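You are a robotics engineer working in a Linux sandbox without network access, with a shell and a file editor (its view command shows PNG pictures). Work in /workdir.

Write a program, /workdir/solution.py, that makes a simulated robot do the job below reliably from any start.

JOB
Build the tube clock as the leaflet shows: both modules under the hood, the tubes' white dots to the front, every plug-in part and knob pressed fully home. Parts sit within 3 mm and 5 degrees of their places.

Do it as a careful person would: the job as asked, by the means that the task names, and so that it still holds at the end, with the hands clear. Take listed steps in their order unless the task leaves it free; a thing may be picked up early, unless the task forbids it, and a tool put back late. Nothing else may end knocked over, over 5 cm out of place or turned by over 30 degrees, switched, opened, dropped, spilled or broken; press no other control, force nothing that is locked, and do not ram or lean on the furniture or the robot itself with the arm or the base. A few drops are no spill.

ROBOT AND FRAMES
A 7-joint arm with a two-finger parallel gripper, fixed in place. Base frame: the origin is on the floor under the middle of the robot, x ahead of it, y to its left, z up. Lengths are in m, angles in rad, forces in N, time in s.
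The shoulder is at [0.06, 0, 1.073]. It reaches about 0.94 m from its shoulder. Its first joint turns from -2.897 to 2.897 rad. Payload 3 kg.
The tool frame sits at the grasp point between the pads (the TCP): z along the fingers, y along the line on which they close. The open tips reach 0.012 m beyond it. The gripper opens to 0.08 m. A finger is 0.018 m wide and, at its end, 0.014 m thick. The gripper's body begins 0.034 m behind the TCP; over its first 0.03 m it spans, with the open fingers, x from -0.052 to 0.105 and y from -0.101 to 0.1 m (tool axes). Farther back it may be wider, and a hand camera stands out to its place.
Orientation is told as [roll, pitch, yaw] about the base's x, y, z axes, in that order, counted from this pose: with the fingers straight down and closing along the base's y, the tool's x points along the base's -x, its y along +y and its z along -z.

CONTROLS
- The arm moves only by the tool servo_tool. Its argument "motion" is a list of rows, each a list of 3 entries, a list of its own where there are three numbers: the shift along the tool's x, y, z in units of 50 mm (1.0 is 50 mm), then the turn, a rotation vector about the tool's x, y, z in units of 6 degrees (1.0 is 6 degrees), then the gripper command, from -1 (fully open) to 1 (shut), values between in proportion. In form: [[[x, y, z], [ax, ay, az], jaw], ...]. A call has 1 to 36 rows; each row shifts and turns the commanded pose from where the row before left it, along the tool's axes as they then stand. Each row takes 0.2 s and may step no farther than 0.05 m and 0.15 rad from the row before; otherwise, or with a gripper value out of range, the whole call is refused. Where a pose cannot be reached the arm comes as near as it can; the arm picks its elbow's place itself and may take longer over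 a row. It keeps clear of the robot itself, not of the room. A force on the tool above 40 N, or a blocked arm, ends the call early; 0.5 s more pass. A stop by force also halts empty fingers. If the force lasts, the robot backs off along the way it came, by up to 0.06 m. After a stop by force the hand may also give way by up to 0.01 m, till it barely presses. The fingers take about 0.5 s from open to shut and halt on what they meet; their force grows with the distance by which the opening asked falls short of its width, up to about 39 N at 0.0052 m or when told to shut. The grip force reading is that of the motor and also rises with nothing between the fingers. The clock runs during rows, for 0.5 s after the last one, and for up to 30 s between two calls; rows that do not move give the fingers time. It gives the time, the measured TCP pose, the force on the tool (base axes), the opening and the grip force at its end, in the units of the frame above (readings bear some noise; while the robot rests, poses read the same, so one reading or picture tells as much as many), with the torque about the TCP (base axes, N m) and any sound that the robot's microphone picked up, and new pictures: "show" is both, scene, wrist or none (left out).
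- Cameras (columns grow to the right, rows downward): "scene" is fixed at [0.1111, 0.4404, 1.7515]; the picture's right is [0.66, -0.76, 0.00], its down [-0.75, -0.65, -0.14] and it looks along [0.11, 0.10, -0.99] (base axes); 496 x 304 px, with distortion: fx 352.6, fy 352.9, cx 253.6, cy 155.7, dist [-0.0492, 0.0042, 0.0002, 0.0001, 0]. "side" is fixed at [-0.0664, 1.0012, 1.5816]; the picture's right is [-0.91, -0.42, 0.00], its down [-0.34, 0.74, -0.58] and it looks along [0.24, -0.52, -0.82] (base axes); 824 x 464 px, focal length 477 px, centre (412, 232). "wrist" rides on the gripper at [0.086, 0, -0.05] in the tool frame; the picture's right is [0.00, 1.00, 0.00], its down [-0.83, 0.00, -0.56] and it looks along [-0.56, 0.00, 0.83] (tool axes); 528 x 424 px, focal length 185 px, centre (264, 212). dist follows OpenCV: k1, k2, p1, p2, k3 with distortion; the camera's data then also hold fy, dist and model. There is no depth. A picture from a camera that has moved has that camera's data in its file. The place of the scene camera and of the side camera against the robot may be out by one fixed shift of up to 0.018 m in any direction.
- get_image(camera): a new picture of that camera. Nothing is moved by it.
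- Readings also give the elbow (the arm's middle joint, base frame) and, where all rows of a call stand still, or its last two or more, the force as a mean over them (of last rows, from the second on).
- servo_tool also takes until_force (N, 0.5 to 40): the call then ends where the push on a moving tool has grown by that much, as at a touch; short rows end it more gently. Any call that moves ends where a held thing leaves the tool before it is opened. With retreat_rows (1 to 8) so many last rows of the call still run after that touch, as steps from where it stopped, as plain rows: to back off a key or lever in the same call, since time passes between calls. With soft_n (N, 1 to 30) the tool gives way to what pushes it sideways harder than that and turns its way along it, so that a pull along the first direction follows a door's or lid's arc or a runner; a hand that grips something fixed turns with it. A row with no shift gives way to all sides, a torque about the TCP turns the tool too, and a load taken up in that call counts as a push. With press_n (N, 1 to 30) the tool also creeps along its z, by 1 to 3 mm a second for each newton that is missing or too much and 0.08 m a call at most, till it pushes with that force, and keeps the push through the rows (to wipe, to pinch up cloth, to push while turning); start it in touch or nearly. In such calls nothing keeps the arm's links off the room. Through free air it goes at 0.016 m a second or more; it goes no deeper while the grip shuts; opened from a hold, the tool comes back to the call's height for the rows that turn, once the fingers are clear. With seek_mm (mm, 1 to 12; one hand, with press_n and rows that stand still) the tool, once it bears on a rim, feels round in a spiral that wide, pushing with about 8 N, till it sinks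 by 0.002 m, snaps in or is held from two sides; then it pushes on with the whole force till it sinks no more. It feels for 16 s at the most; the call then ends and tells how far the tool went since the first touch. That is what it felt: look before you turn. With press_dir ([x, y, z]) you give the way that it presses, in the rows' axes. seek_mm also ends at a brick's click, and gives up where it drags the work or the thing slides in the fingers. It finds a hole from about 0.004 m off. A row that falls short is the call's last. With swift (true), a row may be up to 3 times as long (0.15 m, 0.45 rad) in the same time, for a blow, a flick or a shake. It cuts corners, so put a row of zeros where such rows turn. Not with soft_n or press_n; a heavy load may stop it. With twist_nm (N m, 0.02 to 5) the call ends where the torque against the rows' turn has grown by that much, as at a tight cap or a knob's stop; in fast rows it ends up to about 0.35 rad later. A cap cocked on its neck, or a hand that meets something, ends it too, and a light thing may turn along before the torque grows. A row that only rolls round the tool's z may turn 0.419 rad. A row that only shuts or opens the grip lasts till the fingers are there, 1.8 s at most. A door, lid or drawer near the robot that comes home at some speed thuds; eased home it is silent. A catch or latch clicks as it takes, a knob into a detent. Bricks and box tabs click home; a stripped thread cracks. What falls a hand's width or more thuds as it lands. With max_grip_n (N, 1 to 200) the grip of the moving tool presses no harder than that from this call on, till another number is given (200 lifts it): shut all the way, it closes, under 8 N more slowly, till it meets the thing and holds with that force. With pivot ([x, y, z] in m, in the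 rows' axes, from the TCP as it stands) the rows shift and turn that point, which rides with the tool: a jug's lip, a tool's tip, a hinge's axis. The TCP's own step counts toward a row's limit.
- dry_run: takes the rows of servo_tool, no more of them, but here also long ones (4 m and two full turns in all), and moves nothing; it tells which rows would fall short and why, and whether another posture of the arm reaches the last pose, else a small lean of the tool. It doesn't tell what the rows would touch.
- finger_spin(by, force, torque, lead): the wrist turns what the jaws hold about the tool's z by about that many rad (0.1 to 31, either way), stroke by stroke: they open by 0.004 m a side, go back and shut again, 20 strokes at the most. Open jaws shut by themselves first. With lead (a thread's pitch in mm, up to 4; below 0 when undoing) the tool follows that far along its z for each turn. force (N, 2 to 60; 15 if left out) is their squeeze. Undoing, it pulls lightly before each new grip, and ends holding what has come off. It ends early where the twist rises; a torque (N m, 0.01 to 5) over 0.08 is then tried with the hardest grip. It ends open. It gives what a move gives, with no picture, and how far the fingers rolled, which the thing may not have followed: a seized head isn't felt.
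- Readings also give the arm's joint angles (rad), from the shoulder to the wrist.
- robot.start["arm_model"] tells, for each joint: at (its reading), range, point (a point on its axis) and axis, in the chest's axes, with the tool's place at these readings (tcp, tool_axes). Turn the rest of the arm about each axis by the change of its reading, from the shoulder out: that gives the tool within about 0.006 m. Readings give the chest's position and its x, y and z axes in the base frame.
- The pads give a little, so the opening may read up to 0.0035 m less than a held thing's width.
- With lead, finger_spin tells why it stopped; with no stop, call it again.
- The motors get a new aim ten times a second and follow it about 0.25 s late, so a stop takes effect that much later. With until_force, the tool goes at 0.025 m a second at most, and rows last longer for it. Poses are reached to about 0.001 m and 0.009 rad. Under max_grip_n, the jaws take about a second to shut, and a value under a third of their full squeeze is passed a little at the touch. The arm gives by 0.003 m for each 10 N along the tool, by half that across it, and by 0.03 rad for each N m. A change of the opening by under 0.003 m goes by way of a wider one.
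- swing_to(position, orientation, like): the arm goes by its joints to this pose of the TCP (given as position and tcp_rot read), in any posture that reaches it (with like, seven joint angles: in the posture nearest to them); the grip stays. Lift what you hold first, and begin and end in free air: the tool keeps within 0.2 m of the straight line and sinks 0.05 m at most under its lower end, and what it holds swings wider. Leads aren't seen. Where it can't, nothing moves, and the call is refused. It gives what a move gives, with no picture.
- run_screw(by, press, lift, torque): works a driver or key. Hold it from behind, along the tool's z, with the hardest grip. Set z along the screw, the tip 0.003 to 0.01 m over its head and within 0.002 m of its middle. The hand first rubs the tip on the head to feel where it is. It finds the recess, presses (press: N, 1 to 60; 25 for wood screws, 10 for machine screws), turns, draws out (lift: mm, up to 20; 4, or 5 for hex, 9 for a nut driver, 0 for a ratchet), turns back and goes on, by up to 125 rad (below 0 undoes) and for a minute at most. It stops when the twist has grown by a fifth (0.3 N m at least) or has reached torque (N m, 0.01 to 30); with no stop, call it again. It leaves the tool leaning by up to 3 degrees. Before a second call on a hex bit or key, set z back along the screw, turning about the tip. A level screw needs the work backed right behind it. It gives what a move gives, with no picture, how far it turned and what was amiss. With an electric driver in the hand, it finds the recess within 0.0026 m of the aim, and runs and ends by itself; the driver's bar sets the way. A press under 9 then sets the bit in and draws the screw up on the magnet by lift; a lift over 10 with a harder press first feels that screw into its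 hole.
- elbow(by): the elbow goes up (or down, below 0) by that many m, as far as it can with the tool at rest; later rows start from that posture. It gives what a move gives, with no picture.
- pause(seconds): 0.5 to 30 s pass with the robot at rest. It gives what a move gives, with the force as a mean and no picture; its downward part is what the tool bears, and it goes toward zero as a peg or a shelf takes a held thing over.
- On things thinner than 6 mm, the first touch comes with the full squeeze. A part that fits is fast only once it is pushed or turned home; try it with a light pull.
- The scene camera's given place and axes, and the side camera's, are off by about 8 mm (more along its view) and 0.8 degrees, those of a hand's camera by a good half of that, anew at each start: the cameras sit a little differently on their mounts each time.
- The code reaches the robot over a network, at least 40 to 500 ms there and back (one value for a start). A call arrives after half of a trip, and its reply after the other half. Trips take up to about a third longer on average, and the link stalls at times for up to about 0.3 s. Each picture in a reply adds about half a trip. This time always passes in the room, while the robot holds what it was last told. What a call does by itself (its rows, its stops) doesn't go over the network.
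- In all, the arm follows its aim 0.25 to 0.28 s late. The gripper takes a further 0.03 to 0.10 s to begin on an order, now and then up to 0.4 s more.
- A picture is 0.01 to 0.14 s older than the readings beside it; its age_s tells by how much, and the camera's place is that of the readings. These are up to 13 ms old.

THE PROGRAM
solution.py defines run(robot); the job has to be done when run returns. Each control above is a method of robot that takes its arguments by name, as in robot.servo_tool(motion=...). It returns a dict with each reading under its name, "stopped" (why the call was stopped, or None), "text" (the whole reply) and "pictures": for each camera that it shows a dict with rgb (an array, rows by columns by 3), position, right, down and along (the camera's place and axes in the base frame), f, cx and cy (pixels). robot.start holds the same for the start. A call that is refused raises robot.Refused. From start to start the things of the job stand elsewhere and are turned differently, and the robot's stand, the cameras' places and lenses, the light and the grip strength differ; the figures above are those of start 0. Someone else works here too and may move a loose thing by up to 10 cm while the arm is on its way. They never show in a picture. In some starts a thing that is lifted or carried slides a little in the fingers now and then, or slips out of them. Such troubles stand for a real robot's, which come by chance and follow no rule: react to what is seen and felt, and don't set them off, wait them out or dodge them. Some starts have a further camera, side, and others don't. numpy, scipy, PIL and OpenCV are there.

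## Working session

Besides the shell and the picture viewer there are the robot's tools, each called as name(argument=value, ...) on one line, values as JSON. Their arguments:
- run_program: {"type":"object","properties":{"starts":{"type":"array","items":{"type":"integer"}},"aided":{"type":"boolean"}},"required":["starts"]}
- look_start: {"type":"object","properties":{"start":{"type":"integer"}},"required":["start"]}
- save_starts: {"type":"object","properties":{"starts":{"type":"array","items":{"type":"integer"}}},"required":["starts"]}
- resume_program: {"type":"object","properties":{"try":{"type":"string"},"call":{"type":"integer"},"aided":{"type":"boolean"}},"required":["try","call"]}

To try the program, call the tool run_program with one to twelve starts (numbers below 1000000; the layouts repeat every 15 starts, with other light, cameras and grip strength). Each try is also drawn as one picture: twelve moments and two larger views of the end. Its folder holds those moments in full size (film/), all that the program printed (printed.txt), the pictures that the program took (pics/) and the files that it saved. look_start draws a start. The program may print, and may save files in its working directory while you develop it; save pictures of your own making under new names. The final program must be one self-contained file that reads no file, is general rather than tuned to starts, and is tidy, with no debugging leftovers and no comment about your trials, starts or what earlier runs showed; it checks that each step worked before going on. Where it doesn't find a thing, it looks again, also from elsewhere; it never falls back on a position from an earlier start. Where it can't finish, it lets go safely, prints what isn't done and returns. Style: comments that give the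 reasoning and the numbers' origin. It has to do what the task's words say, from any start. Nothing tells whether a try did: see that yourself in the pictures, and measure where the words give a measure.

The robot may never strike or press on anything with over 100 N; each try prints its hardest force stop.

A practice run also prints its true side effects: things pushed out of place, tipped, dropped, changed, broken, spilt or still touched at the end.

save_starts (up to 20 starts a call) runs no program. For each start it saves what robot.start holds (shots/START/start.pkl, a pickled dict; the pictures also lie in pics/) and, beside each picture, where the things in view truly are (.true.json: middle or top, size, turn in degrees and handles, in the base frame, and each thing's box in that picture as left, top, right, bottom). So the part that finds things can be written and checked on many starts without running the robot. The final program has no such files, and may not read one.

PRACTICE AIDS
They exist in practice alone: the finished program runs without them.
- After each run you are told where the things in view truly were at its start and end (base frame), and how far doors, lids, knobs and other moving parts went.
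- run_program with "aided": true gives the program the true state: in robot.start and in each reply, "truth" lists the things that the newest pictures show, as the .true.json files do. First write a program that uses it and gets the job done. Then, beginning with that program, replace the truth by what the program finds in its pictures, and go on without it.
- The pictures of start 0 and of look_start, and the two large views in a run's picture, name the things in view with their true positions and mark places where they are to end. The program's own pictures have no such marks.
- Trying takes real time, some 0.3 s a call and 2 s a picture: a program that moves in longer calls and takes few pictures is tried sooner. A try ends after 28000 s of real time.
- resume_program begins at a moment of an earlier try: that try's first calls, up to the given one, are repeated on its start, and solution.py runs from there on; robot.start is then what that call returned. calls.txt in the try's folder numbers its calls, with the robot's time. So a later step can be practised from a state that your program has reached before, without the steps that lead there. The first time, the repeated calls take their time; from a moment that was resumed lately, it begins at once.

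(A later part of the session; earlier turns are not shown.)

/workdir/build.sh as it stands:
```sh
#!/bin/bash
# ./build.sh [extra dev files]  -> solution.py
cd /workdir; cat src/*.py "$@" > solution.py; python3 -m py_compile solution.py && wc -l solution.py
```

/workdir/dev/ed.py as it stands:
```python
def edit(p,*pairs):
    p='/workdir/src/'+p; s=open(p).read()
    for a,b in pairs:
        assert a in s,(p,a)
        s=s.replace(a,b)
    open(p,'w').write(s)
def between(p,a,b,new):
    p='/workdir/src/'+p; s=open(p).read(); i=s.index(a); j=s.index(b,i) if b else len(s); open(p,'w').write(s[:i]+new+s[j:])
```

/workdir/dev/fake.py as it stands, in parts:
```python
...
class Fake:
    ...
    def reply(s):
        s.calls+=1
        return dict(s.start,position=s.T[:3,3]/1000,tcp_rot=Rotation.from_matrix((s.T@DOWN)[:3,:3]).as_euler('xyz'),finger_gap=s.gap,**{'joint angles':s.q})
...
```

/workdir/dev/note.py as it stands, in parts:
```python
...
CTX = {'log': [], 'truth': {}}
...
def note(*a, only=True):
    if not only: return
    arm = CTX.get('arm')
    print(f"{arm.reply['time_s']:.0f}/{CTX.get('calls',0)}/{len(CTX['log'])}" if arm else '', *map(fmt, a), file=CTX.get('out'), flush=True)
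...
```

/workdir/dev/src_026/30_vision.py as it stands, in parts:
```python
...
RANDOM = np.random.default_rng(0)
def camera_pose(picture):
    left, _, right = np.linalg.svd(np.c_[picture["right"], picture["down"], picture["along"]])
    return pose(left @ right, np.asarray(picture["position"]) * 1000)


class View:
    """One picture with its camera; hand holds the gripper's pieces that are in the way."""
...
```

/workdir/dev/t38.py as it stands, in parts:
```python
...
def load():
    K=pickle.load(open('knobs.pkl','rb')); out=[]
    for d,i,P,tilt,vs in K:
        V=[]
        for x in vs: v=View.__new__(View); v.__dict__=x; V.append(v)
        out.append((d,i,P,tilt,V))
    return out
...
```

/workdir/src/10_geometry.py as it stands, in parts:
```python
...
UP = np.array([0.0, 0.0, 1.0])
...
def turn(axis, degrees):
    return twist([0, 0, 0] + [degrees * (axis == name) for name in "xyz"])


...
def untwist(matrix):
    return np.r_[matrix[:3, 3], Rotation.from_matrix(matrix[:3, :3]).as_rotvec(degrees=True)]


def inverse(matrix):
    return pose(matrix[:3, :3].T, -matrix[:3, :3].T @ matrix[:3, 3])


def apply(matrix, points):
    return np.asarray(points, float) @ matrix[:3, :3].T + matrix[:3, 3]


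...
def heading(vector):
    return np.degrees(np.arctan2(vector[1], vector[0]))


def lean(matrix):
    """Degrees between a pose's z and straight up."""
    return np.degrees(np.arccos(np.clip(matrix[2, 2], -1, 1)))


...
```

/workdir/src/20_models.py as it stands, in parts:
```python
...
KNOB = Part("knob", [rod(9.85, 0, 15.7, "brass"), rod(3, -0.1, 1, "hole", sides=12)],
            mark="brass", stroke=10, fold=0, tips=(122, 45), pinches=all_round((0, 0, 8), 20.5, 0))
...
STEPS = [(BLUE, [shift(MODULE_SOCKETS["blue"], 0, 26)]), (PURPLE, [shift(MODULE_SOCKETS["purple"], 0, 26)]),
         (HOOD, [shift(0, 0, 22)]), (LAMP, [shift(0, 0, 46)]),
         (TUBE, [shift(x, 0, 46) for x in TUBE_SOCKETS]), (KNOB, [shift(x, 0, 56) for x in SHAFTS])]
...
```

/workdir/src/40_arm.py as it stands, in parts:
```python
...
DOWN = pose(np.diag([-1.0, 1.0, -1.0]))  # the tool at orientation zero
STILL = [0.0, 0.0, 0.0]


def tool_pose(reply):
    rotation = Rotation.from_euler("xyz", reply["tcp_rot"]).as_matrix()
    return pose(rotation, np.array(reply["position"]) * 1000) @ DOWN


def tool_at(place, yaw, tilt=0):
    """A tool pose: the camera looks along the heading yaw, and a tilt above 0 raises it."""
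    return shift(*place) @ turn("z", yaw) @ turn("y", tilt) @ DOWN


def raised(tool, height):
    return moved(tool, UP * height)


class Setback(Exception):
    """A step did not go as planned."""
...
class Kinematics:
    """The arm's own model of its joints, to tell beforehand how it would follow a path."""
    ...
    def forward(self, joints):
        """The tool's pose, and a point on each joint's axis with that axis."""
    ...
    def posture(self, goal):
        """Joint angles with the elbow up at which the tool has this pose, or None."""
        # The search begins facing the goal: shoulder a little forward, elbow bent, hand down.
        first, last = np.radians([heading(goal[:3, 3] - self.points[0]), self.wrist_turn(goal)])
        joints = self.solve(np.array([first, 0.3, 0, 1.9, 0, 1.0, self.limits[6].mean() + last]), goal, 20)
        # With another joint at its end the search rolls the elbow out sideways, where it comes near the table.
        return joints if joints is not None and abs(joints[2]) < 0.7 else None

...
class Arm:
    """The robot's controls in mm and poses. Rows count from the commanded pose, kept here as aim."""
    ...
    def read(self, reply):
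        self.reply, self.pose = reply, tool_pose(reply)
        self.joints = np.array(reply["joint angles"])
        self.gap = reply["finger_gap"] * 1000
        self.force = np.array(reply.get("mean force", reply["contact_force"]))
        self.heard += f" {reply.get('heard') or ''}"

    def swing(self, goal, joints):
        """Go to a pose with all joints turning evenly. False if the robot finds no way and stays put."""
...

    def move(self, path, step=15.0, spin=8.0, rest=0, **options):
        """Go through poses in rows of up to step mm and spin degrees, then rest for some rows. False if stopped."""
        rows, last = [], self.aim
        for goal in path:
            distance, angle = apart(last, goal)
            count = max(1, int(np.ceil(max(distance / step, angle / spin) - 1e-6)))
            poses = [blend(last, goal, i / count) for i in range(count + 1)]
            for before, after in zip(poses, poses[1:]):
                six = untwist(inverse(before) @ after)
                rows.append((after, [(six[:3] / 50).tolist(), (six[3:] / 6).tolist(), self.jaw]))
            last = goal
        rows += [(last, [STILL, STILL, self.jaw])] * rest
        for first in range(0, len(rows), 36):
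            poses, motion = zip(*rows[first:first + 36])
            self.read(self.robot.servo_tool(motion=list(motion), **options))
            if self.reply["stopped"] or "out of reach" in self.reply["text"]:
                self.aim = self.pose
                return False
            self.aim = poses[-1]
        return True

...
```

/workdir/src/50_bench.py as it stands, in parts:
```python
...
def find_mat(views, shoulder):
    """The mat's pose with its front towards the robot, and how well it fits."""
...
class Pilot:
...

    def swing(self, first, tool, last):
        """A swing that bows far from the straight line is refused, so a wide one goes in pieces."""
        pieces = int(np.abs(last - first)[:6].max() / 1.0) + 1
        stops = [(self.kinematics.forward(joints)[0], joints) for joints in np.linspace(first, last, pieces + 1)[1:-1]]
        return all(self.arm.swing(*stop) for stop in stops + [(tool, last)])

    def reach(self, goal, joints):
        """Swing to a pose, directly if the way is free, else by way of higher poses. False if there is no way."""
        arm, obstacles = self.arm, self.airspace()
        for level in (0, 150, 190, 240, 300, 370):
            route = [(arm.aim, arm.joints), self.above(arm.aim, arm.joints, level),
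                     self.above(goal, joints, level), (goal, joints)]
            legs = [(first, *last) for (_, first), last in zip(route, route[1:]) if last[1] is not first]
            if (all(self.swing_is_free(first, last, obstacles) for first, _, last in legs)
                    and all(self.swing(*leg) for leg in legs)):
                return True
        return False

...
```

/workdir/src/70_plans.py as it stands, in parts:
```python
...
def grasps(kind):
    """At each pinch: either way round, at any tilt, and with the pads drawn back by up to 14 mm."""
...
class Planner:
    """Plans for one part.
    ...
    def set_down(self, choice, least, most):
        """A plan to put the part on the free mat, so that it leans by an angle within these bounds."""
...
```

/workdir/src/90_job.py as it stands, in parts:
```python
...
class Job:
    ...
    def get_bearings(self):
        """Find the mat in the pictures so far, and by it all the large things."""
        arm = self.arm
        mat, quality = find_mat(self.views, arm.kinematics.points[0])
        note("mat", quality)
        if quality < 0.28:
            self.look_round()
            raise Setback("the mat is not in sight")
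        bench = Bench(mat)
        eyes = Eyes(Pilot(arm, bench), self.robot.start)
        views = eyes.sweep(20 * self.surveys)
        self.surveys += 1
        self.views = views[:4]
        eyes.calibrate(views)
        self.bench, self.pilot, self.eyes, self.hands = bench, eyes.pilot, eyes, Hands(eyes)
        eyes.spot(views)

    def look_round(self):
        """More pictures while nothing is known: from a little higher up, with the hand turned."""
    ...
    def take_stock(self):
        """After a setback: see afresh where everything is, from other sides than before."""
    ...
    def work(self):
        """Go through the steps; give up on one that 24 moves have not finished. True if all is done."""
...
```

```bash
cd /workdir && cp -r src dev/src_030 && python3 - <<'EOF'
import sys; sys.path.insert(0,'dev')
from ed import *
edit('src/50_bench.py', ('''    def swing(self, first, tool, last):
        """A swing that bows far from the straight line is refused, so a wide one goes in pieces."""
        pieces = int(np.abs(last - first)[:6].max() / 1.0) + 1
        stops = [(self.kinematics.forward(joints)[0], joints) for joints in np.linspace(first, last, pieces + 1)[1:-1]]
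        return all(self.arm.swing(*stop) for stop in stops + [(tool, last)])

''',''), ('all(self.swing(*leg) for leg in legs)','all(arm.swing_wide(*leg) for leg in legs)'))
edit('src/40_arm.py', ('''    def move(self, path, step=15.0''','''    def swing_wide(self, first, tool, last):
        """A swing that bows far from the straight line is refused, so a wide one goes in pieces of under 1 rad."""
        pieces = int(np.abs(last - first)[:6].max()) + 1
        stops = [(self.kinematics.forward(joints)[0], joints) for joints in np.linspace(first, last, pieces + 1)[1:-1]]
        return all(self.swing(*stop) for stop in stops + [(tool, last)])

    def unhook(self):
        """If the forearm lies behind the robot's mast, which then bars the way to the table, bring it round."""
        elbow, wrist = self.kinematics.forward(self.joints)[1][3:5]
        ahead, left, _ = apply(turn("z", -heading(wrist - elbow)), MAST - elbow)
        # The forearm's thin half runs 60 to 110 mm left of the line from the elbow to the wrist.
        if ahead > 0 and -110 < left < 60:
            for joints in (self.joints + OFF_THE_MAST, *ROUND_THE_MAST):
                if not self.swing_wide(self.joints, self.kinematics.forward(joints)[0], joints):
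                    raise Setback("the arm does not get round the mast")

    def move(self, path, step=15.0'''),
('''STILL = [0.0, 0.0, 0.0]
''','''STILL = [0.0, 0.0, 0.0]
MAST = np.array([-160, 160, 0])  # a part of the robot, on the back left corner of its plate
# A change of the joints that rolls the forearm away from the mast, and the postures that then pass it by 50 mm:
# leaning back with the hand drawn in, the forearm rolled over to the mast's right, and forward again.
OFF_THE_MAST = np.array([0, 0, 0.4, -0.2, -0.5, 0.1, 0.2])
ROUND_THE_MAST = np.array([(1.2, -1.5, 0.8, 1.8, 0.1, 1.2, 1.6), (1.0, -1.5, -0.1, 1.5, 0, 0.9, 1.5),
                           (0.8, -0.5, 0, 2.3, 0, 1.0, 1.0)])
'''))
edit('src/90_job.py', ('''        arm = self.arm
        mat, quality = find_mat(''','''        arm = self.arm
        arm.unhook()
        mat, quality = find_mat('''))
EOF
cat > dev/t44.py <<'EOF'
exec(open('dev/core.py').read())
for f in sorted(glob.glob('shots/*/start.pkl'), key=lambda f:int(f.split('/')[1])):
    s=pickle.load(open(f,'rb')); K=Kinematics(s); n=int(f.split('/')[1])
    elbow,wrist=K.forward(np.array(s['joint angles']))[1][3:5]; a=apply(turn("z", -heading(wrist - elbow)), MAST - elbow)
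    out=''
    if n>=2000 and n<3000:
        views=[View(p) for p in s['pictures'].values()]; M,q=find_mat(views,K.points[0]); M2,q2=find_mat(views[:2],K.points[0])
        T=[t for c in ('scene','side','wrist') for t in (lambda j: j if isinstance(j,list) else j.get('things',[]))(json.load(open(f'shots/{n}/pics/000_{c}.true.json'))) if 'board' in t['name']]
        out=(round(q,2),round(q2,2),*( [(M[:3,3]-np.array(T[0]['centre'])*1000).round(),(M2[:3,3]-np.array(T[0]['centre'])*1000).round()] if T else []),round(heading(M[:3,0])),round(heading(M2[:3,0])))
    if out or a[1]<140: print(n,a[:2].round(),*out)
EOF
OMP_NUM_THREADS=1 python3 dev/t44.py
```

```text
Traceback (most recent call last):
  File "<stdin>", line 3, in <module>
  File "/workdir/dev/ed.py", line 2, in edit
    p='/workdir/src/'+p; s=open(p).read()
                           ~~~~^^^
FileNotFoundError: [Errno 2] No such file or directory: '/workdir/src/src/50_bench.py'
Traceback (most recent call last):
  File "/workdir/dev/t44.py", line 4, in <module>
    elbow,wrist=K.forward(np.array(s['joint angles']))[1][3:5]; a=apply(turn("z", -heading(wrist - elbow)), MAST - elbow)
                                                                                                            ^^^^
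NameError: name 'MAST' is not defined. Did you mean: 'MAT'?
```

```bash
cd /workdir && python3 - <<'EOF'
import sys; sys.path.insert(0,'dev')
from ed import *
edit('50_bench.py', ('''    def swing(self, first, tool, last):
        """A swing that bows far from the straight line is refused, so a wide one goes in pieces."""
        pieces = int(np.abs(last - first)[:6].max() / 1.0) + 1
        stops = [(self.kinematics.forward(joints)[0], joints) for joints in np.linspace(first, last, pieces + 1)[1:-1]]
        return all(self.arm.swing(*stop) for stop in stops + [(tool, last)])

''',''), ('all(self.swing(*leg) for leg in legs)','all(arm.swing_wide(*leg) for leg in legs)'))
edit('40_arm.py', ('''    def move(self, path, step=15.0''','''    def swing_wide(self, first, tool, last):
        """A swing that bows far from the straight line is refused, so a wide one goes in pieces of under 1 rad."""
        pieces = int(np.abs(last - first)[:6].max()) + 1
        stops = [(self.kinematics.forward(joints)[0], joints) for joints in np.linspace(first, last, pieces + 1)[1:-1]]
        return all(self.swing(*stop) for stop in stops + [(tool, last)])

    def unhook(self):
        """If the forearm lies behind the robot's mast, which then bars the way to the table, bring it round."""
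        elbow, wrist = self.kinematics.forward(self.joints)[1][3:5]
        ahead, left, _ = apply(turn("z", -heading(wrist - elbow)), MAST - elbow)
        # The forearm's thin half runs 60 to 110 mm left of the line from the elbow to the wrist.
        if ahead > 0 and left < 60:
            for joints in (self.joints + OFF_THE_MAST, *ROUND_THE_MAST):
                if not self.swing_wide(self.joints, self.kinematics.forward(joints)[0], joints):
                    raise Setback("the arm does not get round the mast")

    def move(self, path, step=15.0'''),
('''STILL = [0.0, 0.0, 0.0]
''','''STILL = [0.0, 0.0, 0.0]
MAST = np.array([-160, 160, 0])  # a part of the robot, on the back left corner of its plate
# A change of the joints that rolls the forearm away from the mast, and the postures that then pass it by 50 mm:
# leaning back with the hand drawn in, the forearm rolled over to the mast's right, and forward again.
OFF_THE_MAST = np.array([0, 0, 0.4, -0.2, -0.5, 0.1, 0.2])
ROUND_THE_MAST = np.array([(1.2, -1.5, 0.8, 1.8, 0.1, 1.2, 1.6), (1.0, -1.5, -0.1, 1.5, 0, 0.9, 1.5),
                           (0.8, -0.5, 0, 2.3, 0, 1.0, 1.0)])
'''))
edit('90_job.py', ('''        arm = self.arm
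        mat, quality = find_mat(''','''        arm = self.arm
        arm.unhook()
        mat, quality = find_mat('''))
EOF
OMP_NUM_THREADS=1 python3 dev/t44.py
```

```text
0 [137. 114.]
5 [215. 127.]
9 [181. 117.]
23 [162. 120.]
164 [261.   9.]
2000 [120. 247.] 0.45 0.46 [ 4.  2. -6.] [ 5.  2. -6.] -46 -46
2001 [-61. 272.] 0.42 0.4 [-25.  -1.   5.] [-12. -11.   3.] -45 -45
2002 [ 15. 271.] 0.44 0.35 [-8.  6.  8.] [ 7. -2. 10.] -46 -46
2003 [111. 194.] 0.39 0.4 [-12. -24.  31.] [ -6. -30.  42.] -45 -46
2004 [117. 255.] 0.43 0.39 [-21.   6.   9.] [ 1. -5. 10.] -46 -45
2005 [-55. 253.] 0.36 0.42 [-17.  -2.  24.] [-28. -17.  45.] -44 -45
2006 [203. 123.] 0.36 0.41 -46 -46
2007 [160. 132.] 0.31 0.35 -44 -45
2008 [122. 260.] 0.42 0.47 [-14.  10.  12.] [-12.  10.  14.] -46 -46
2009 [166. 180.] 0.39 0.39 [-6. -1. 20.] [-3. -2. 10.] -44 -46
2010 [135. 267.] 0.33 0.33 [-14.   8.  31.] [-3.  7. 24.] -44 -46
2011 [-99. 231.] 0.44 0.36 [-3.  4. -7.] [  8.  -0. -11.] -45 -46
2012 [ 25. 250.] 0.38 0.42 [ -6. -20.   7.] [ -0. -27.  22.] -45 -46
2013 [-99. 246.] 0.35 0.38 [ 2. -6. -2.] [ 12. -11.   4.] -46 -46
2014 [ 33. 258.] 0.4 0.38 [-26.  31.   4.] [-15.  27.  26.] -45 -46
2015 [147. 163.] 0.47 0.44 [-4.  3.  4.] [-9.  7.  5.] -45 -45
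2016 [ 39. 262.] 0.43 0.32 [ 8. 17.  1.] [20. 10.  7.] -46 -43
2017 [255. 142.] 0.43 0.41 -46 -46
2018 [ 71. 259.] 0.37 0.39 [ 14. -15.  -2.] [ 3. -4. -1.] -45 -46
2019 [218. 136.] 0.41 0.37 [-6.  6.  3.] [ 18. -13.  -3.] -46 -44
77777 [274.  41.]
```

```bash
cd /workdir && python3 - <<'EOF'
import sys; sys.path.insert(0,'dev')
from ed import *
between('90_job.py','    def look_round(self):','    def take_stock(self):','''    def look_round(self):
        """More pictures while nothing is known: from over the shoulder's height, where the scene camera looks."""
        arm, shoulder = self.arm, self.arm.kinematics.points[0]
        toward = heading(apply(camera_pose(self.robot.start["pictures"]["scene"]), UP * 1000) - shoulder)
        place = shoulder + apply(turn("z", toward + RANDOM.uniform(-20, 20)), (450, 0, 80))
        tool = tool_at(place, toward + RANDOM.uniform(-30, 110), -20)
        joints = arm.kinematics.posture(tool)
        arm.move([raised(arm.aim, max(place[2] - arm.aim[2, 3], 0))])
        if joints is not None:
            arm.swing_wide(arm.joints, tool, joints)
        arm.move([], rest=1, show="both")
        self.views = self.views[-3:] + [View(picture) for picture in arm.reply["pictures"].values()]

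''')
EOF
sed -n 26,44p src/90_job.py
cat > dev/ex9.py <<'EOF'

# ---- development only: knobs put on their side / head, then only the knobs are fitted ----
def _run(robot):
    del STEPS[:5]
    job = Job(robot); job.arm.unhook(); note('unhooked', job.arm.joints); job.look_round(); note('looked', job.arm.joints); job.look_round()
    job.get_bearings(); b, pilot = job.bench, job.pilot
    knobs = lambda: [t for t in b.loose if t.kind is KNOB]
    first, second = knobs()
    def tip(thing, *leans):
        plan = Planner(pilot, thing).set_down(grasps(KNOB), *leans)
        note('TEST tip', thing, leans, plan)
        try:
            if plan: job.hands.set_down(plan)
        except Setback:
            job.take_stock()
    tip(first, 60, 95)
    tip(max(knobs(), key=lambda t: lean(t.pose)), 140, 180)
    tip(min(knobs(), key=lambda t: lean(t.pose)), 60, 95)
    note('TEST begins', *knobs())
    print(job.work())
EOF
./build.sh dev/note.py dev/ex9.py
```

```text
        self.surveys += 1
        self.views = views[:4]
        eyes.calibrate(views)
        self.bench, self.pilot, self.eyes, self.hands = bench, eyes.pilot, eyes, Hands(eyes)
        eyes.spot(views)

    def look_round(self):
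        """More pictures while nothing is known: from over the shoulder's height, where the scene camera looks."""
        arm, shoulder = self.arm, self.arm.kinematics.points[0]
        toward = heading(apply(camera_pose(self.robot.start["pictures"]["scene"]), UP * 1000) - shoulder)
        place = shoulder + apply(turn("z", toward + RANDOM.uniform(-20, 20)), (450, 0, 80))
        tool = tool_at(place, toward + RANDOM.uniform(-30, 110), -20)
        joints = arm.kinematics.posture(tool)
        arm.move([raised(arm.aim, max(place[2] - arm.aim[2, 3], 0))])
        if joints is not None:
            arm.swing_wide(arm.joints, tool, joints)
        arm.move([], rest=1, show="both")
        self.views = self.views[-3:] + [View(picture) for picture in arm.reply["pictures"].values()]

2280 solution.py
```

run_program(starts=[164,77777], aided=true)

```text
start 164: the program crashed; ended at 2 s after 2 calls; force stops 0; side effects: none; picture: runs/035_start164/film.png
truly, at the start (base frame, m): clock hood middle [0.163, 0.403, 0.766], turned -45.0 degrees; blue power module middle [0.311, 0.233, 0.762], turned -45.0 degrees; purple timer module middle [-0.007, 0.551, 0.762], turned -45.0 degrees; number tube middle [0.049, 0.714, 0.786], turned -45.0 degrees; number tube middle [0.099, 0.665, 0.786], turned -45.0 degrees; number tube middle [0.424, 0.339, 0.786], turned -45.0 degrees; number tube middle [0.447, 0.236, 0.761], turned -32.0 degrees; colon lamp middle [0.112, 0.736, 0.779], turned 4.0 degrees; brass knob middle [-0.014, 0.651, 0.758], turned -45.0 degrees; brass knob middle [0.389, 0.247, 0.758], turned -45.0 degrees
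truly, at the end (base frame, m): clock hood middle [0.163, 0.403, 0.766], turned -45.0 degrees; blue power module middle [0.311, 0.233, 0.762], turned -45.0 degrees; purple timer module middle [-0.007, 0.551, 0.762], turned -45.0 degrees; number tube middle [0.049, 0.714, 0.786], turned -45.0 degrees; number tube middle [0.099, 0.665, 0.786], turned -45.0 degrees; number tube middle [0.424, 0.339, 0.786], turned -45.0 degrees; number tube middle [0.447, 0.236, 0.761], turned -32.0 degrees; colon lamp middle [0.112, 0.736, 0.779], turned 4.0 degrees; brass knob middle [-0.014, 0.651, 0.758], turned -45.0 degrees; brass knob middle [0.389, 0.247, 0.758], turned -45.0 degrees
Traceback (most recent call last):
  File "solution.py", line 2258, in run
    try: _run(robot)
         ~~~~^^^^^^^
  File "solution.py", line 2265, in _run
    job = Job(robot); job.arm.unhook(); note('unhooked', job.arm.joints); job.look_round(); note('looked', job.arm.joints); job.look_round()
                      ~~~~~~~~~~~~~~^^
  File "solution.py", line 931, in unhook
    raise Setback("the arm does not get round the mast")
<run_path>.Setback: the arm does not get round the mast

start 77777: the program crashed; ended at 2 s after 2 calls; force stops 0; side effects: none; picture: runs/035_start77777/film.png
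truly, at the start (base frame, m): clock hood middle [0.198, 0.509, 0.766], turned -45.0 degrees; blue power module middle [0.346, 0.339, 0.762], turned -45.0 degrees; purple timer module middle [0.028, 0.658, 0.762], turned -45.0 degrees; number tube middle [0.085, 0.82, 0.786], turned -45.0 degrees; number tube middle [0.134, 0.771, 0.786], turned -45.0 degrees; number tube middle [0.46, 0.445, 0.786], turned -45.0 degrees; number tube middle [0.509, 0.396, 0.786], turned -45.0 degrees; colon lamp middle [0.273, 0.74, 0.779], turned -176.0 degrees; brass knob middle [0.002, 0.762, 0.758], turned -69.0 degrees; brass knob middle [0.413, 0.362, 0.758], turned 70.0 degrees
truly, at the end (base frame, m): clock hood middle [0.198, 0.509, 0.766], turned -45.0 degrees; blue power module middle [0.346, 0.339, 0.762], turned -45.0 degrees; purple timer module middle [0.028, 0.658, 0.762], turned -45.0 degrees; number tube middle [0.085, 0.82, 0.786], turned -45.0 degrees; number tube middle [0.134, 0.771, 0.786], turned -45.0 degrees; number tube middle [0.46, 0.445, 0.786], turned -45.0 degrees; number tube middle [0.509, 0.396, 0.786], turned -45.0 degrees; colon lamp middle [0.273, 0.74, 0.779], turned -176.0 degrees; brass knob middle [0.002, 0.762, 0.758], turned -69.0 degrees; brass knob middle [0.413, 0.362, 0.758], turned 70.0 degrees
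Traceback (most recent call last):
  File "solution.py", line 2258, in run
    try: _run(robot)
         ~~~~^^^^^^^
  File "solution.py", line 2265, in _run
    job = Job(robot); job.arm.unhook(); note('unhooked', job.arm.joints); job.look_round(); note('looked', job.arm.joints); job.look_round()
                      ~~~~~~~~~~~~~~^^
  File "solution.py", line 931, in unhook
    raise Setback("the arm does not get round the mast")
<run_path>.Setback: the arm does not get round the mast
```

```bash
cd /workdir; for d in $(ls -d runs/* | tail -2); do echo == $d; grep -E 'hook|looked|refused| mat |calib|TEST|bore|fine <knob|SETBACK|plug|put right|HEARD|home' $d/notes.txt | cut -c1-190; done
```

```text
== runs/035_start164
2/1/0   swing refused (-378.1 75.2 1480.9) (1 -0.7 1.5 2.2 0.2 1.3 1.8) (1.2 -1.5 0.8 1.8 0.1 1.2 1.6)
2/1/0 SETBACK the arm does not get round the mast
== runs/035_start77777
1/1/0   swing refused (-378.2 75.1 1481.1) (0.9 -0.8 1.3 2.2 0.1 1.4 1.7) (1.2 -1.5 0.8 1.8 0.1 1.2 1.6)
1/1/0 SETBACK the arm does not get round the mast
```

```bash
cd /workdir && cat > dev/ex10.py <<'EOF'

def run(robot):
    CTX['out'] = open('notes.txt', 'w')
    arm = Arm(robot); K = arm.kinematics
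    def sw(like):
        goal = K.forward(like)[0]
        ok = arm.swing(goal, like)
        if ok: print('ok', goal[:3,3].round(), (arm.joints-like).round(2), arm.reply['elbow'])
        else:
            six = untwist(inverse(arm.aim) @ goal)
            print('refused', goal[:3,3].round(), like.round(2), robot.dry_run(motion=[[(six[:3]/50).tolist(), (six[3:]/6).tolist(), -1]])['text'][:400])
        return ok
    for W in (arm.joints + OFF_THE_MAST, *ROUND_THE_MAST):
        print('leg'); n = int(np.abs(W - arm.joints).max() / .2) + 2
        if not all(sw(q) for q in np.linspace(arm.joints, W, n)[1:]): break
    robot.get_image(camera='side'); robot.get_image(camera='wrist')
EOF
./build.sh dev/note.py dev/ex10.py
```

```text
2276 solution.py
```

run_program(starts=[164,77777], aided=true)

```text
start 164: the program ran to its end; ended at 26 s after 21 calls; force stops 0; side effects: none; picture: runs/036_start164/film.png
truly, at the start (base frame, m): clock hood middle [0.163, 0.403, 0.766], turned -45.0 degrees; blue power module middle [0.311, 0.233, 0.762], turned -45.0 degrees; purple timer module middle [-0.007, 0.551, 0.762], turned -45.0 degrees; number tube middle [0.049, 0.714, 0.786], turned -45.0 degrees; number tube middle [0.099, 0.665, 0.786], turned -45.0 degrees; number tube middle [0.424, 0.339, 0.786], turned -45.0 degrees; number tube middle [0.447, 0.236, 0.761], turned -32.0 degrees; colon lamp middle [0.112, 0.736, 0.779], turned 4.0 degrees; brass knob middle [-0.014, 0.651, 0.758], turned -45.0 degrees; brass knob middle [0.389, 0.247, 0.758], turned -45.0 degrees
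truly, at the end (base frame, m): clock hood middle [0.163, 0.403, 0.766], turned -45.0 degrees; blue power module middle [0.311, 0.233, 0.762], turned -45.0 degrees; purple timer module middle [-0.007, 0.551, 0.762], turned -45.0 degrees; number tube middle [0.049, 0.714, 0.786], turned -45.0 degrees; number tube middle [0.099, 0.665, 0.786], turned -45.0 degrees; number tube middle [0.424, 0.339, 0.786], turned -45.0 degrees; number tube middle [0.447, 0.236, 0.761], turned -32.0 degrees; colon lamp middle [0.112, 0.736, 0.779], turned 4.0 degrees; brass knob middle [-0.014, 0.651, 0.758], turned -45.0 degrees; brass knob middle [0.389, 0.247, 0.758], turned -45.0 degrees
leg
ok [-217.  347. 1033.] [ 0.    0.    0.   -0.   -0.01 -0.    0.01] [-0.1047, -0.0952, 1.3365]
ok [-248.  326. 1025.] [-0. -0.  0. -0.  0.  0.  0.] [-0.1145, -0.1009, 1.3308]
ok [-282.  305. 1021.] [-0.   -0.01  0.   -0.    0.01  0.   -0.01] [-0.1193, -0.1083, 1.3193]
leg
ok [-302.  329. 1105.] [-0.   -0.01 -0.   -0.    0.01  0.   -0.01] [-0.1336, -0.146, 1.294]
ok [-326.  322. 1204.] [-0.01 -0.01 -0.   -0.    0.01  0.01 -0.01] [-0.1363, -0.181, 1.2632]
ok [-350.  278. 1307.] [ 0.1   0.17  0.02  0.   -0.19 -0.01  0.15] [-0.0981, -0.2031, 1.273]
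ok [-370.  195. 1403.] [ 0.13  0.19  0.06 -0.   -0.25  0.    0.18] [-0.0829, -0.2372, 1.2441]
ok [-378.   75. 1481.] [ 0.16  0.18  0.1  -0.   -0.27  0.01  0.18] [-0.0626, -0.2748, 1.2021]
leg
ok [-317.   57. 1578.] [ 0.03  0.03  0.01 -0.   -0.05  0.01  0.03] [-0.0645, -0.2667, 1.21]
ok [-244.   12. 1661.] [ 0.07  0.04  0.04 -0.01 -0.1   0.02  0.06] [-0.0614, -0.2702, 1.2123]
ok [-167.  -61. 1721.] [ 0.04  0.02  0.02 -0.01 -0.06  0.01  0.03] [-0.0747, -0.2689, 1.2014]
ok [ -96. -159. 1754.] [-0.03 -0.   -0.02 -0.    0.04  0.01 -0.03] [-0.0995, -0.2587, 1.1898]
ok [ -38. -275. 1756.] [ 0.02 -0.    0.01  0.   -0.03 -0.    0.01] [-0.0946, -0.2686, 1.1781]
leg
ok [  52. -103. 1771.] [-0.02 -0.   -0.01  0.01  0.03 -0.01 -0.02] [-0.0994, -0.2397, 1.2262]
ok [ 146.   53. 1731.] [-0.02  0.   -0.    0.    0.02 -0.   -0.01] [-0.0888, -0.2115, 1.2737]
ok [ 236.  181. 1643.] [-0.03  0.    0.   -0.    0.04  0.01 -0.02] [-0.0819, -0.1724, 1.3153]
ok [ 311.  273. 1519.] [-0.02 -0.    0.01  0.01  0.02 -0.   -0.02] [-0.0564, -0.1366, 1.347]
ok [ 362.  323. 1372.] [-0. -0.  0.  0.  0.  0. -0.] [-0.0282, -0.0974, 1.3723]
ok [ 385.  334. 1217.] [ 0.01 -0.   -0.01  0.   -0.    0.   -0.  ] [0.0082, -0.0606, 1.3899]

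start 77777: the program ran to its end; ended at 22 s after 20 calls; force stops 0; side effects: none; picture: runs/036_start77777/film.png
truly, at the start (base frame, m): clock hood middle [0.198, 0.509, 0.766], turned -45.0 degrees; blue power module middle [0.346, 0.339, 0.762], turned -45.0 degrees; purple timer module middle [0.028, 0.658, 0.762], turned -45.0 degrees; number tube middle [0.085, 0.82, 0.786], turned -45.0 degrees; number tube middle [0.134, 0.771, 0.786], turned -45.0 degrees; number tube middle [0.46, 0.445, 0.786], turned -45.0 degrees; number tube middle [0.509, 0.396, 0.786], turned -45.0 degrees; colon lamp middle [0.273, 0.74, 0.779], turned -176.0 degrees; brass knob middle [0.002, 0.762, 0.758], turned -69.0 degrees; brass knob middle [0.413, 0.362, 0.758], turned 70.0 degrees
truly, at the end (base frame, m): clock hood middle [0.198, 0.509, 0.766], turned -45.0 degrees; blue power module middle [0.346, 0.339, 0.762], turned -45.0 degrees; purple timer module middle [0.028, 0.658, 0.762], turned -45.0 degrees; number tube middle [0.085, 0.82, 0.786], turned -45.0 degrees; number tube middle [0.134, 0.771, 0.786], turned -45.0 degrees; number tube middle [0.46, 0.445, 0.786], turned -45.0 degrees; number tube middle [0.509, 0.396, 0.786], turned -45.0 degrees; colon lamp middle [0.273, 0.74, 0.779], turned -176.0 degrees; brass knob middle [0.002, 0.762, 0.758], turned -69.0 degrees; brass knob middle [0.413, 0.362, 0.758], turned 70.0 degrees
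leg
ok [-149.  357. 1097.] [ 0.  0. -0. -0. -0.  0. -0.] [-0.1131, -0.1112, 1.3305]
ok [-176.  346. 1093.] [-0.   -0.01  0.    0.    0.    0.   -0.  ] [-0.1169, -0.1122, 1.3218]
ok [-207.  335. 1092.] [-0.   -0.01  0.    0.    0.01  0.   -0.  ] [-0.1246, -0.1214, 1.3112]
leg
ok [-250.  337. 1191.] [-0.   -0.01 -0.   -0.    0.01  0.   -0.01] [-0.1383, -0.1634, 1.2774]
ok [-299.  298. 1298.] [ 0.08  0.12  0.01  0.   -0.12 -0.    0.1 ] [-0.1078, -0.1975, 1.2692]
ok [-345.  210. 1400.] [ 0.11  0.14  0.04 -0.   -0.18  0.    0.13] [-0.094, -0.2378, 1.2372]
ok [-378.   75. 1481.] [ 0.12  0.14  0.08 -0.   -0.21  0.    0.14] [-0.0745, -0.277, 1.1885]
leg
ok [-318.   51. 1578.] [ 0.03  0.02  0.01  0.   -0.05  0.    0.03] [-0.0748, -0.2668, 1.199]
ok [-247.    4. 1660.] [ 0.06  0.03  0.03 -0.01 -0.08  0.01  0.05] [-0.0729, -0.2676, 1.2023]
ok [-171.  -69. 1720.] [ 0.01  0.    0.    0.   -0.01 -0.    0.  ] [-0.0882, -0.2645, 1.191]
ok [ -99. -164. 1753.] [-0.03 -0.   -0.02 -0.    0.05  0.   -0.03] [-0.1027, -0.2621, 1.1855]
ok [ -38. -275. 1756.] [ 0.01 -0.    0.01 -0.   -0.02  0.    0.01] [-0.0974, -0.2641, 1.1783]
leg
ok [  53. -105. 1771.] [-0.02  0.   -0.01 -0.    0.03  0.   -0.02] [-0.0997, -0.239, 1.2267]
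ok [ 148.   51. 1731.] [-0.02  0.   -0.   -0.    0.03  0.   -0.02] [-0.0918, -0.2091, 1.274]
ok [ 238.  179. 1644.] [-0.03 -0.    0.01  0.    0.03  0.   -0.02] [-0.0803, -0.1728, 1.3103]
ok [ 313.  271. 1519.] [-0.02 -0.    0.01  0.    0.02 -0.   -0.01] [-0.0571, -0.1366, 1.3439]
ok [ 363.  322. 1372.] [-0.01 -0.    0.01  0.    0.   -0.   -0.  ] [-0.0268, -0.0995, 1.3744]
ok [ 385.  334. 1218.] [ 0.01 -0.   -0.    0.   -0.   -0.01  0.  ] [0.0049, -0.0558, 1.3913]
```

```bash
cd /workdir && python3 - <<'EOF'
import sys; sys.path.insert(0,'dev')
from ed import *
edit('40_arm.py', ('''    def swing_wide(self, first, tool, last):
        """A swing that bows far from the straight line is refused, so a wide one goes in pieces of under 1 rad."""
        pieces = int(np.abs(last - first)[:6].max()) + 1''','''    def swing_wide(self, first, tool, last, piece=1.0):
        """A swing that bows far from the straight line is refused, so a wide one goes in pieces of so many rad."""
        pieces = int(np.abs(last - first)[:6].max() / piece) + 1'''),
('''                if not self.swing_wide(self.joints, self.kinematics.forward(joints)[0], joints):''',
'''                # Short swings let the robot bend the way to keep clear of itself.
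                if not self.swing_wide(self.joints, self.kinematics.forward(joints)[0], joints, piece=0.2):'''),
('(1.2, -1.5, 0.8, 1.8, 0.1, 1.2, 1.6)','(1.3, -1.4, 0.9, 1.8, -0.1, 1.2, 1.7)'))
EOF
./build.sh dev/note.py dev/ex9.py
```

```text
2281 solution.py
```

run_program(starts=[164,77777], aided=true)

```text
start 164: the program ran to its end; ended at 777 s after 375 calls; force stops 0; side effects: none; picture: runs/037_start164/film.png
truly, at the start (base frame, m): clock hood middle [0.163, 0.403, 0.766], turned -45.0 degrees; blue power module middle [0.311, 0.233, 0.762], turned -45.0 degrees; purple timer module middle [-0.007, 0.551, 0.762], turned -45.0 degrees; number tube middle [0.049, 0.714, 0.786], turned -45.0 degrees; number tube middle [0.099, 0.665, 0.786], turned -45.0 degrees; number tube middle [0.424, 0.339, 0.786], turned -45.0 degrees; number tube middle [0.447, 0.236, 0.761], turned -32.0 degrees; colon lamp middle [0.112, 0.736, 0.779], turned 4.0 degrees; brass knob middle [-0.014, 0.651, 0.758], turned -45.0 degrees; brass knob middle [0.389, 0.247, 0.758], turned -45.0 degrees
truly, at the end (base frame, m): clock hood middle [0.163, 0.403, 0.766], turned -45.0 degrees; blue power module middle [0.311, 0.233, 0.762], turned -45.0 degrees; purple timer module middle [-0.007, 0.551, 0.762], turned -45.0 degrees; number tube middle [0.05, 0.714, 0.786], turned -45.0 degrees; number tube middle [0.099, 0.665, 0.786], turned -45.0 degrees; number tube middle [0.424, 0.339, 0.786], turned -45.0 degrees; number tube middle [0.447, 0.236, 0.761], turned -32.0 degrees; colon lamp middle [0.112, 0.736, 0.779], turned 4.0 degrees; brass knob middle [0.356, 0.393, 0.814], turned -77.0 degrees; brass knob middle [0.153, 0.597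, 0.814], turned 31.0 degrees; clock base middle [0.254, 0.495, 0.783], turned -45.0 degrees; clock board middle [0.212, 0.453, 0.75], turned -45.0 degrees; clock leaflet middle [0.474, 0.658, 0.873], turned -53.0 degrees
Setback: the fingers missed the knob.
solution.py:538: RuntimeWarning: invalid value encountered in log
  return np.log(np.minimum(colour, 255) + 20 * self.view.gain).astype(np.float32)
Setback: the knob has slid by 4 mm and swung by 20 degrees.
True

start 77777: the program crashed; ended at 360 s after 189 calls; force stops 0; side effects: none; picture: runs/037_start77777/film.png
truly, at the start (base frame, m): clock hood middle [0.198, 0.509, 0.766], turned -45.0 degrees; blue power module middle [0.346, 0.339, 0.762], turned -45.0 degrees; purple timer module middle [0.028, 0.658, 0.762], turned -45.0 degrees; number tube middle [0.085, 0.82, 0.786], turned -45.0 degrees; number tube middle [0.134, 0.771, 0.786], turned -45.0 degrees; number tube middle [0.46, 0.445, 0.786], turned -45.0 degrees; number tube middle [0.509, 0.396, 0.786], turned -45.0 degrees; colon lamp middle [0.273, 0.74, 0.779], turned -176.0 degrees; brass knob middle [0.002, 0.762, 0.758], turned -69.0 degrees; brass knob middle [0.413, 0.362, 0.758], turned 70.0 degrees
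truly, at the end (base frame, m): clock hood middle [0.198, 0.509, 0.766], turned -45.0 degrees; blue power module middle [0.346, 0.339, 0.762], turned -45.0 degrees; purple timer module middle [0.028, 0.658, 0.762], turned -45.0 degrees; number tube middle [0.085, 0.82, 0.786], turned -45.0 degrees; number tube middle [0.134, 0.771, 0.786], turned -45.0 degrees; number tube middle [0.46, 0.445, 0.786], turned -45.0 degrees; number tube middle [0.509, 0.396, 0.786], turned -45.0 degrees; colon lamp middle [0.273, 0.74, 0.779], turned -176.0 degrees; brass knob middle [0.428, 0.282, 0.76], turned -99.0 degrees; brass knob middle [0.397, 0.385, 0.758], turned 93.0 degrees; clock board middle [0.247, 0.559, 0.75], turned -45.0 degrees; clock base middle [0.29, 0.601, 0.783], turned -45.0 degrees
line 2274, in tip
    if plan: job.hands.set_down(plan)
             ~~~~~~~~~~~~~~~~~~^^^^^^
  File "solution.py", line 1919, in set_down
    self.look_at_load(blind=True)
    ~~~~~~~~~~~~~~~~~^^^^^^^^^^^^
  File "solution.py", line 1884, in look_at_load
    raise Slip(f"the {name} has slid by {slip[0]:.0f} mm and swung by {slip[1]:.0f} degrees")
<run_path>.Slip: the knob has slid by 5 mm and swung by 3 degrees

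During handling of the above exception, another exception occurred:

Traceback (most recent call last):
  File "solution.py", line 2259, in run
    try: _run(robot)
         ~~~~^^^^^^^
  File "solution.py", line 2279, in _run
    tip(min(knobs(), key=lambda t: lean(t.pose)), 60, 95)
    ~~~^^^^^^^^^^^^^^^^^^^^^^^^^^^^^^^^^^^^^^^^^^^^^^^^^^
  File "solution.py", line 2276, in tip
    job.take_stock()
    ~~~~~~~~~~~~~~^^
  File "solution.py", line 2099, in take_stock
    views = eyes.sweep((0, 25, -25)[self.surveys % 3])
  File "solution.py", line 1244, in sweep
    return [self.look(apply(mat, (*point, 0)), heading(mat[:3, 1]) + yaw + swerve, tilt, 310)
            ~~~~~~~~~^^^^^^^^^^^^^^^^^^^^^^^^^^^^^^^^^^^^^^^^^^^^^^^^^^^^^^^^^^^^^^^^^^^^^^^^
  File "solution.py", line 1237, in look
    if not any(self.pilot.reach(*viewpoint) for viewpoint in viewpoints):
           ~~~^^^^^^^^^^^^^^^^^^^^^^^^^^^^^^^^^^^^^^^^^^^^^^^^^^^^^^^^^^
  File "solution.py", line 1237, in <genexpr>
    if not any(self.pilot.reach(*viewpoint) for viewpoint in viewpoints):
               ~~~~~~~~~~~~~~~~^^^^^^^^^^^^
  File "solution.py", line 1173, in reach
    and all(arm.swing_wide(*leg) for leg in legs)):
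        ~~~^^^^^^^^^^^^^^^^^^^^^^^^^^^^^^^^^^^^^^
  File "solution.py", line 1173, in <genexpr>
    and all(arm.swing_wide(*leg) for leg in legs)):
            ~~~~~~~~~~~~~~^^^^^^
  File "solution.py", line 921, in swing_wide
    return all(self.swing(*stop) for stop in stops + [(tool, last)])
  File "solution.py", line 921, in <genexpr>
    return all(self.swing(*stop) for stop in stops + [(tool, last)])
               ~~~~~~~~~~^^^^^^^
  File "solution.py", line 914, in swing
    raise Setback(f"a swing fell short: {self.reply['stopped']}")
<run_path>.Setback: a swing fell short: the held thing left the tool; the commanded pose is now the measured one
```

```bash
cd /workdir; for d in $(ls -d runs/* | tail -2); do echo == $d; grep -E 'hook|looked|refused| mat |calib|TEST|bore|fine <knob|SETBACK|plug|put right|HEARD|home' $d/notes.txt | cut -c1-190; done
```

```text
== runs/037_start164
26/18/0 unhooked (0.8 -0.5 0 2.3 0 1 1)
30/21/0 looked (1.3 -0.5 0 2.5 0 0.8 -0.1)
34/24/0 mat 0.37
65/38/7 calibrated 0.74 (4 -0.9 4.3 0.5 0 0.3)
117/56/16   bore (0 0 0 -0.14 -0.14 -0.14)
117/56/16   fine <knob (269.8 -20.5 0.5) t0.0 y87.8 err(-0.43 0.02 -0.1) t0 y0> True
139/66/19   bore (0 0 0 -0.14 -0.14 -0.15)
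139/66/19   fine <knob (-300.1 -19.6 0.2) t0.0 y-155.6 err(0.29 -0.3 -0.4) t0 y0> True
256/116/37 TEST tip <knob (269.8 -20.5 0.5) t0.0 y87.8 err(-0.43 0.02 -0.1) t0 y0> (60, 95) [cost 18.1 tcp(0 -2.1 15.7) tilt 15 (y88 t15 o36 c0.0) -> (-313.9 -106.5 9) t65 (y120 t50 o36 c0.0
288/133/39 SETBACK the knob is not in the hand (-325.5 -113.3 61.9) (0.4 -1.1 0.4) 0.00
346/158/49   bore (0 0 0 1.3 1.3 1.2)
346/158/49   fine <knob (-342.9 -121.1 16.5) t179.3 y-158.5 err(-0.02 -0.01 0.28) t180 y189> True
346/158/49 TEST tip <knob (-342.9 -121.1 16.5) t179.3 y-158.5 err(-0.02 -0.01 0.28) t180 y189> (140, 180) [cost 51.8 tcp(8.5 0 -0.5) tilt 135 (y112 t44 o36 c0.0) -> (-320 -78 18.4) t140 (y0 
396/184/54   bore (0 0 0 1.3 1.1 1.2)
396/184/54   fine <knob (-319.6 -65.1 16.1) t179.4 y67.7 err(-0.08 0.19 -0.12) t180 y76> True
396/184/54 TEST tip <knob (-300.1 -19.6 0.2) t0.0 y-155.6 err(0.29 -0.3 -0.4) t0 y0> (60, 95) [cost 23.2 tcp(0.5 2 15.7) tilt 15 (y9 t15 o36 c0.0) -> (-272.9 -110 9) t65 (y90 t50 o36 c1.5)]
453/213/59   bore (0 0.28 0 0 0 -0.07)
453/213/59   fine <knob (-276.5 -107.9 10.4) t90.7 y-90.3 err(-0.06 -0.05 -0.18) t90 y89> True
453/213/59 TEST begins <knob (-319.6 -65.1 16.1) t179.4 y67.7 err(-0.08 0.19 -0.12) t180 y76> <knob (-276.5 -107.9 10.4) t90.7 y-90.3 err(-0.06 -0.05 -0.18) t90 y89>
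453/213/59 plug <knob (-319.6 -65.1 16.1) t179.4 y67.7 err(-0.08 0.19 -0.12) t180 y76> None
453/213/59 plug <knob (-276.5 -107.9 10.4) t90.7 y-90.3 err(-0.06 -0.05 -0.18) t90 y89> None
453/213/59 put right <knob (-319.6 -65.1 16.1) t179.4 y67.7 err(-0.08 0.19 -0.12) t180 y76> [cost 51.9 tcp(-8.2 2.2 -0.5) tilt 135 (y173 t45 o36 c1.5) -> (-320 -43.5 13.6) t105 (y0 t30 o36 c
506/240/64   bore (0 0 0 -0.3 -0.1 -0.5)
506/240/64   fine <knob (-319 -39.7 2.5) t0.0 y-177.1 err(-0.1 -0.6 -0.2) t90 y181> True
506/240/64 plug <knob (-319 -39.7 2.5) t0.0 y-177.1 err(-0.1 -0.6 -0.2) t90 y181> [cost 2.2 tcp(0 0 12) tilt 0 (y123 t0 o36 c0.0) -> (-144.3 59.9 56) t0 (y75 t0 o36 c0.0)]
523/249/65 SETBACK the fingers missed the knob (-317.1 -40.5 14.9) (-0.23 -0.02 0.29) 36.50
581/274/75   bore (0 0 -0.15 0.39 0 0)
581/274/75   fine <knob (-309 -44.4 10.2) t90.6 y-5.4 err(-0.07 -0.22 -0.31) t90 y214> True
581/274/75 plug <knob (-309 -44.4 10.2) t90.6 y-5.4 err(-0.07 -0.22 -0.31) t90 y214> None
581/274/75 plug <knob (-276.5 -107.9 10.4) t90.7 y-90.3 err(-0.06 -0.05 -0.18) t90 y89> None
581/274/75 put right <knob (-309 -44.4 10.2) t90.6 y-5.4 err(-0.07 -0.22 -0.31) t90 y214> [cost 24.1 tcp(-8.7 0 13) tilt 60 (y-147 t31 o36 c2.6) -> (-321.2 -36.7 2.3) t10 (y120 t50 o36 c0.0)
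635/303/80   bore (0 0 0 -0.14 -0.13 -0.13)
635/303/80   fine <knob (-321.3 -37.7 0.4) t0.0 y108.6 err(0.36 -0.02 -0.26) t0 y50> True
635/303/80 plug <knob (-321.3 -37.7 0.4) t0.0 y108.6 err(0.36 -0.02 -0.26) t0 y50> [cost 2.9 tcp(0 0 14) tilt 0 (y49 t0 o36 c0.0) -> (-144.3 59.9 56) t0 (y75 t0 o36 c0.0)]
668/320/82    home 18 1.43 -2.70 (-1.3 -1 16.2) (-0.05 0.01 -0.01) ['snap']
675/324/83 plug <knob (-276.5 -107.9 10.4) t90.7 y-90.3 err(-0.06 -0.05 -0.18) t90 y89> None
675/324/83 put right <knob (-276.5 -107.9 10.4) t90.7 y-90.3 err(-0.06 -0.05 -0.18) t90 y89> [cost 18.1 tcp(-7.3 7.3 14) tilt 60 (y-91 t32 o28 c0.0) -> (-321.2 -36.7 1.7) t10 (y120 t50 o36 c
702/337/85 SETBACK the knob has slid by 4 mm and swung by 20 degrees (-327.9 -40.9 112) (-0.1 -0.3 -0.6) 19.40
702/337/85 plug <knob (-317.1 -34.4 93.6) t10.1 y75.4 err(-1.6 0.2 3.1) t9 y-44> None
702/337/85 put right <knob (-317.1 -34.4 93.6) t10.1 y75.4 err(-1.6 0.2 3.1) t9 y-44> [cost 11.1 tcp(-6.7 6.3 20.4) tilt 40 held -> (-320 -110 0.1) t0 (y105 t40 o36 c0.0)] False
731/351/89   bore (0 0 0 -0.14 -0.14 -0.15)
731/351/89   fine <knob (-323.3 -112 0.3) t0.0 y93.9 err(-0.1 0.5 -0.3) t0 y-58> True
731/351/89 plug <knob (-323.3 -112 0.3) t0.0 y93.9 err(-0.1 0.5 -0.3) t0 y-58> [cost 2.9 tcp(0 0 14) tilt 0 (y34 t0 o36 c0.0) -> (144.1 60.7 56) t0 (y60 t0 o36 c0.0)]
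763/367/91    home 18 0.55 -3.09 (-1.2 -1.1 15.2) (-0.05 0.03 -0.09) ['snap']
== runs/037_start77777
22/18/0 unhooked (0.8 -0.5 0 2.3 0 1 1)
26/21/0 looked (1.3 -0.5 0 2.5 0 0.8 -0.1)
29/24/0 mat 0.34
58/39/7 calibrated 0.72 (1 -1.8 -5.5 -0.2 -0.2 0.7)
116/64/16   bore (0 0 0 -0.16 -0.15 -0.17)
116/64/16   fine <knob (-317 -29.5 0.7) t0.0 y-26.5 err(0.43 -0.35 -0.06) t0 y-24> True
132/71/19   bore (0 0 0 -0.13 -0.13 -0.13)
132/71/19   fine <knob (256.1 -22.6 0.7) t0.0 y-41.7 err(0.01 -0.23 0.01) t0 y115> True
245/127/38 TEST tip <knob (-317 -29.5 0.7) t0.0 y-26.5 err(0.43 -0.35 -0.06) t0 y-24> (60, 95) [cost 18.9 tcp(0 -2.1 15.7) tilt 15 (y-26 t15 o36 c0.0) -> (313.9 -76.5 9) t65 (y-60 t50 o36 c0
299/156/43   bore (0 0 0 -0.43 -0.26 0.24)
299/156/43   fine <knob (321.9 -66.1 3.3) t20.9 y-13.6 err(0.43 0.16 0.04) t90 y-54> True
299/156/43 TEST tip <knob (321.9 -66.1 3.3) t20.9 y-13.6 err(0.43 0.16 0.04) t90 y-54> (140, 180) None
299/156/43 TEST tip <knob (256.1 -22.6 0.7) t0.0 y-41.7 err(0.01 -0.23 0.01) t0 y115> (60, 95) [cost 22.6 tcp(0 -2.1 15.7) tilt 15 (y-42 t15 o36 c0.0) -> (-316.5 -103.9 9) t65 (y150 t50 o36 
330/173/45 SETBACK the knob has slid by 5 mm and swung by 3 degrees (-322.9 -115.1 112.7) (0.14 -0.14 -0.32) 19.90
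360/189/51 HEARD thud
360/189/51 SETBACK a swing fell short: the held thing left the tool; the comman (213.1 -58.4 201.7) (-0.2 0 0.5) 0.00
```

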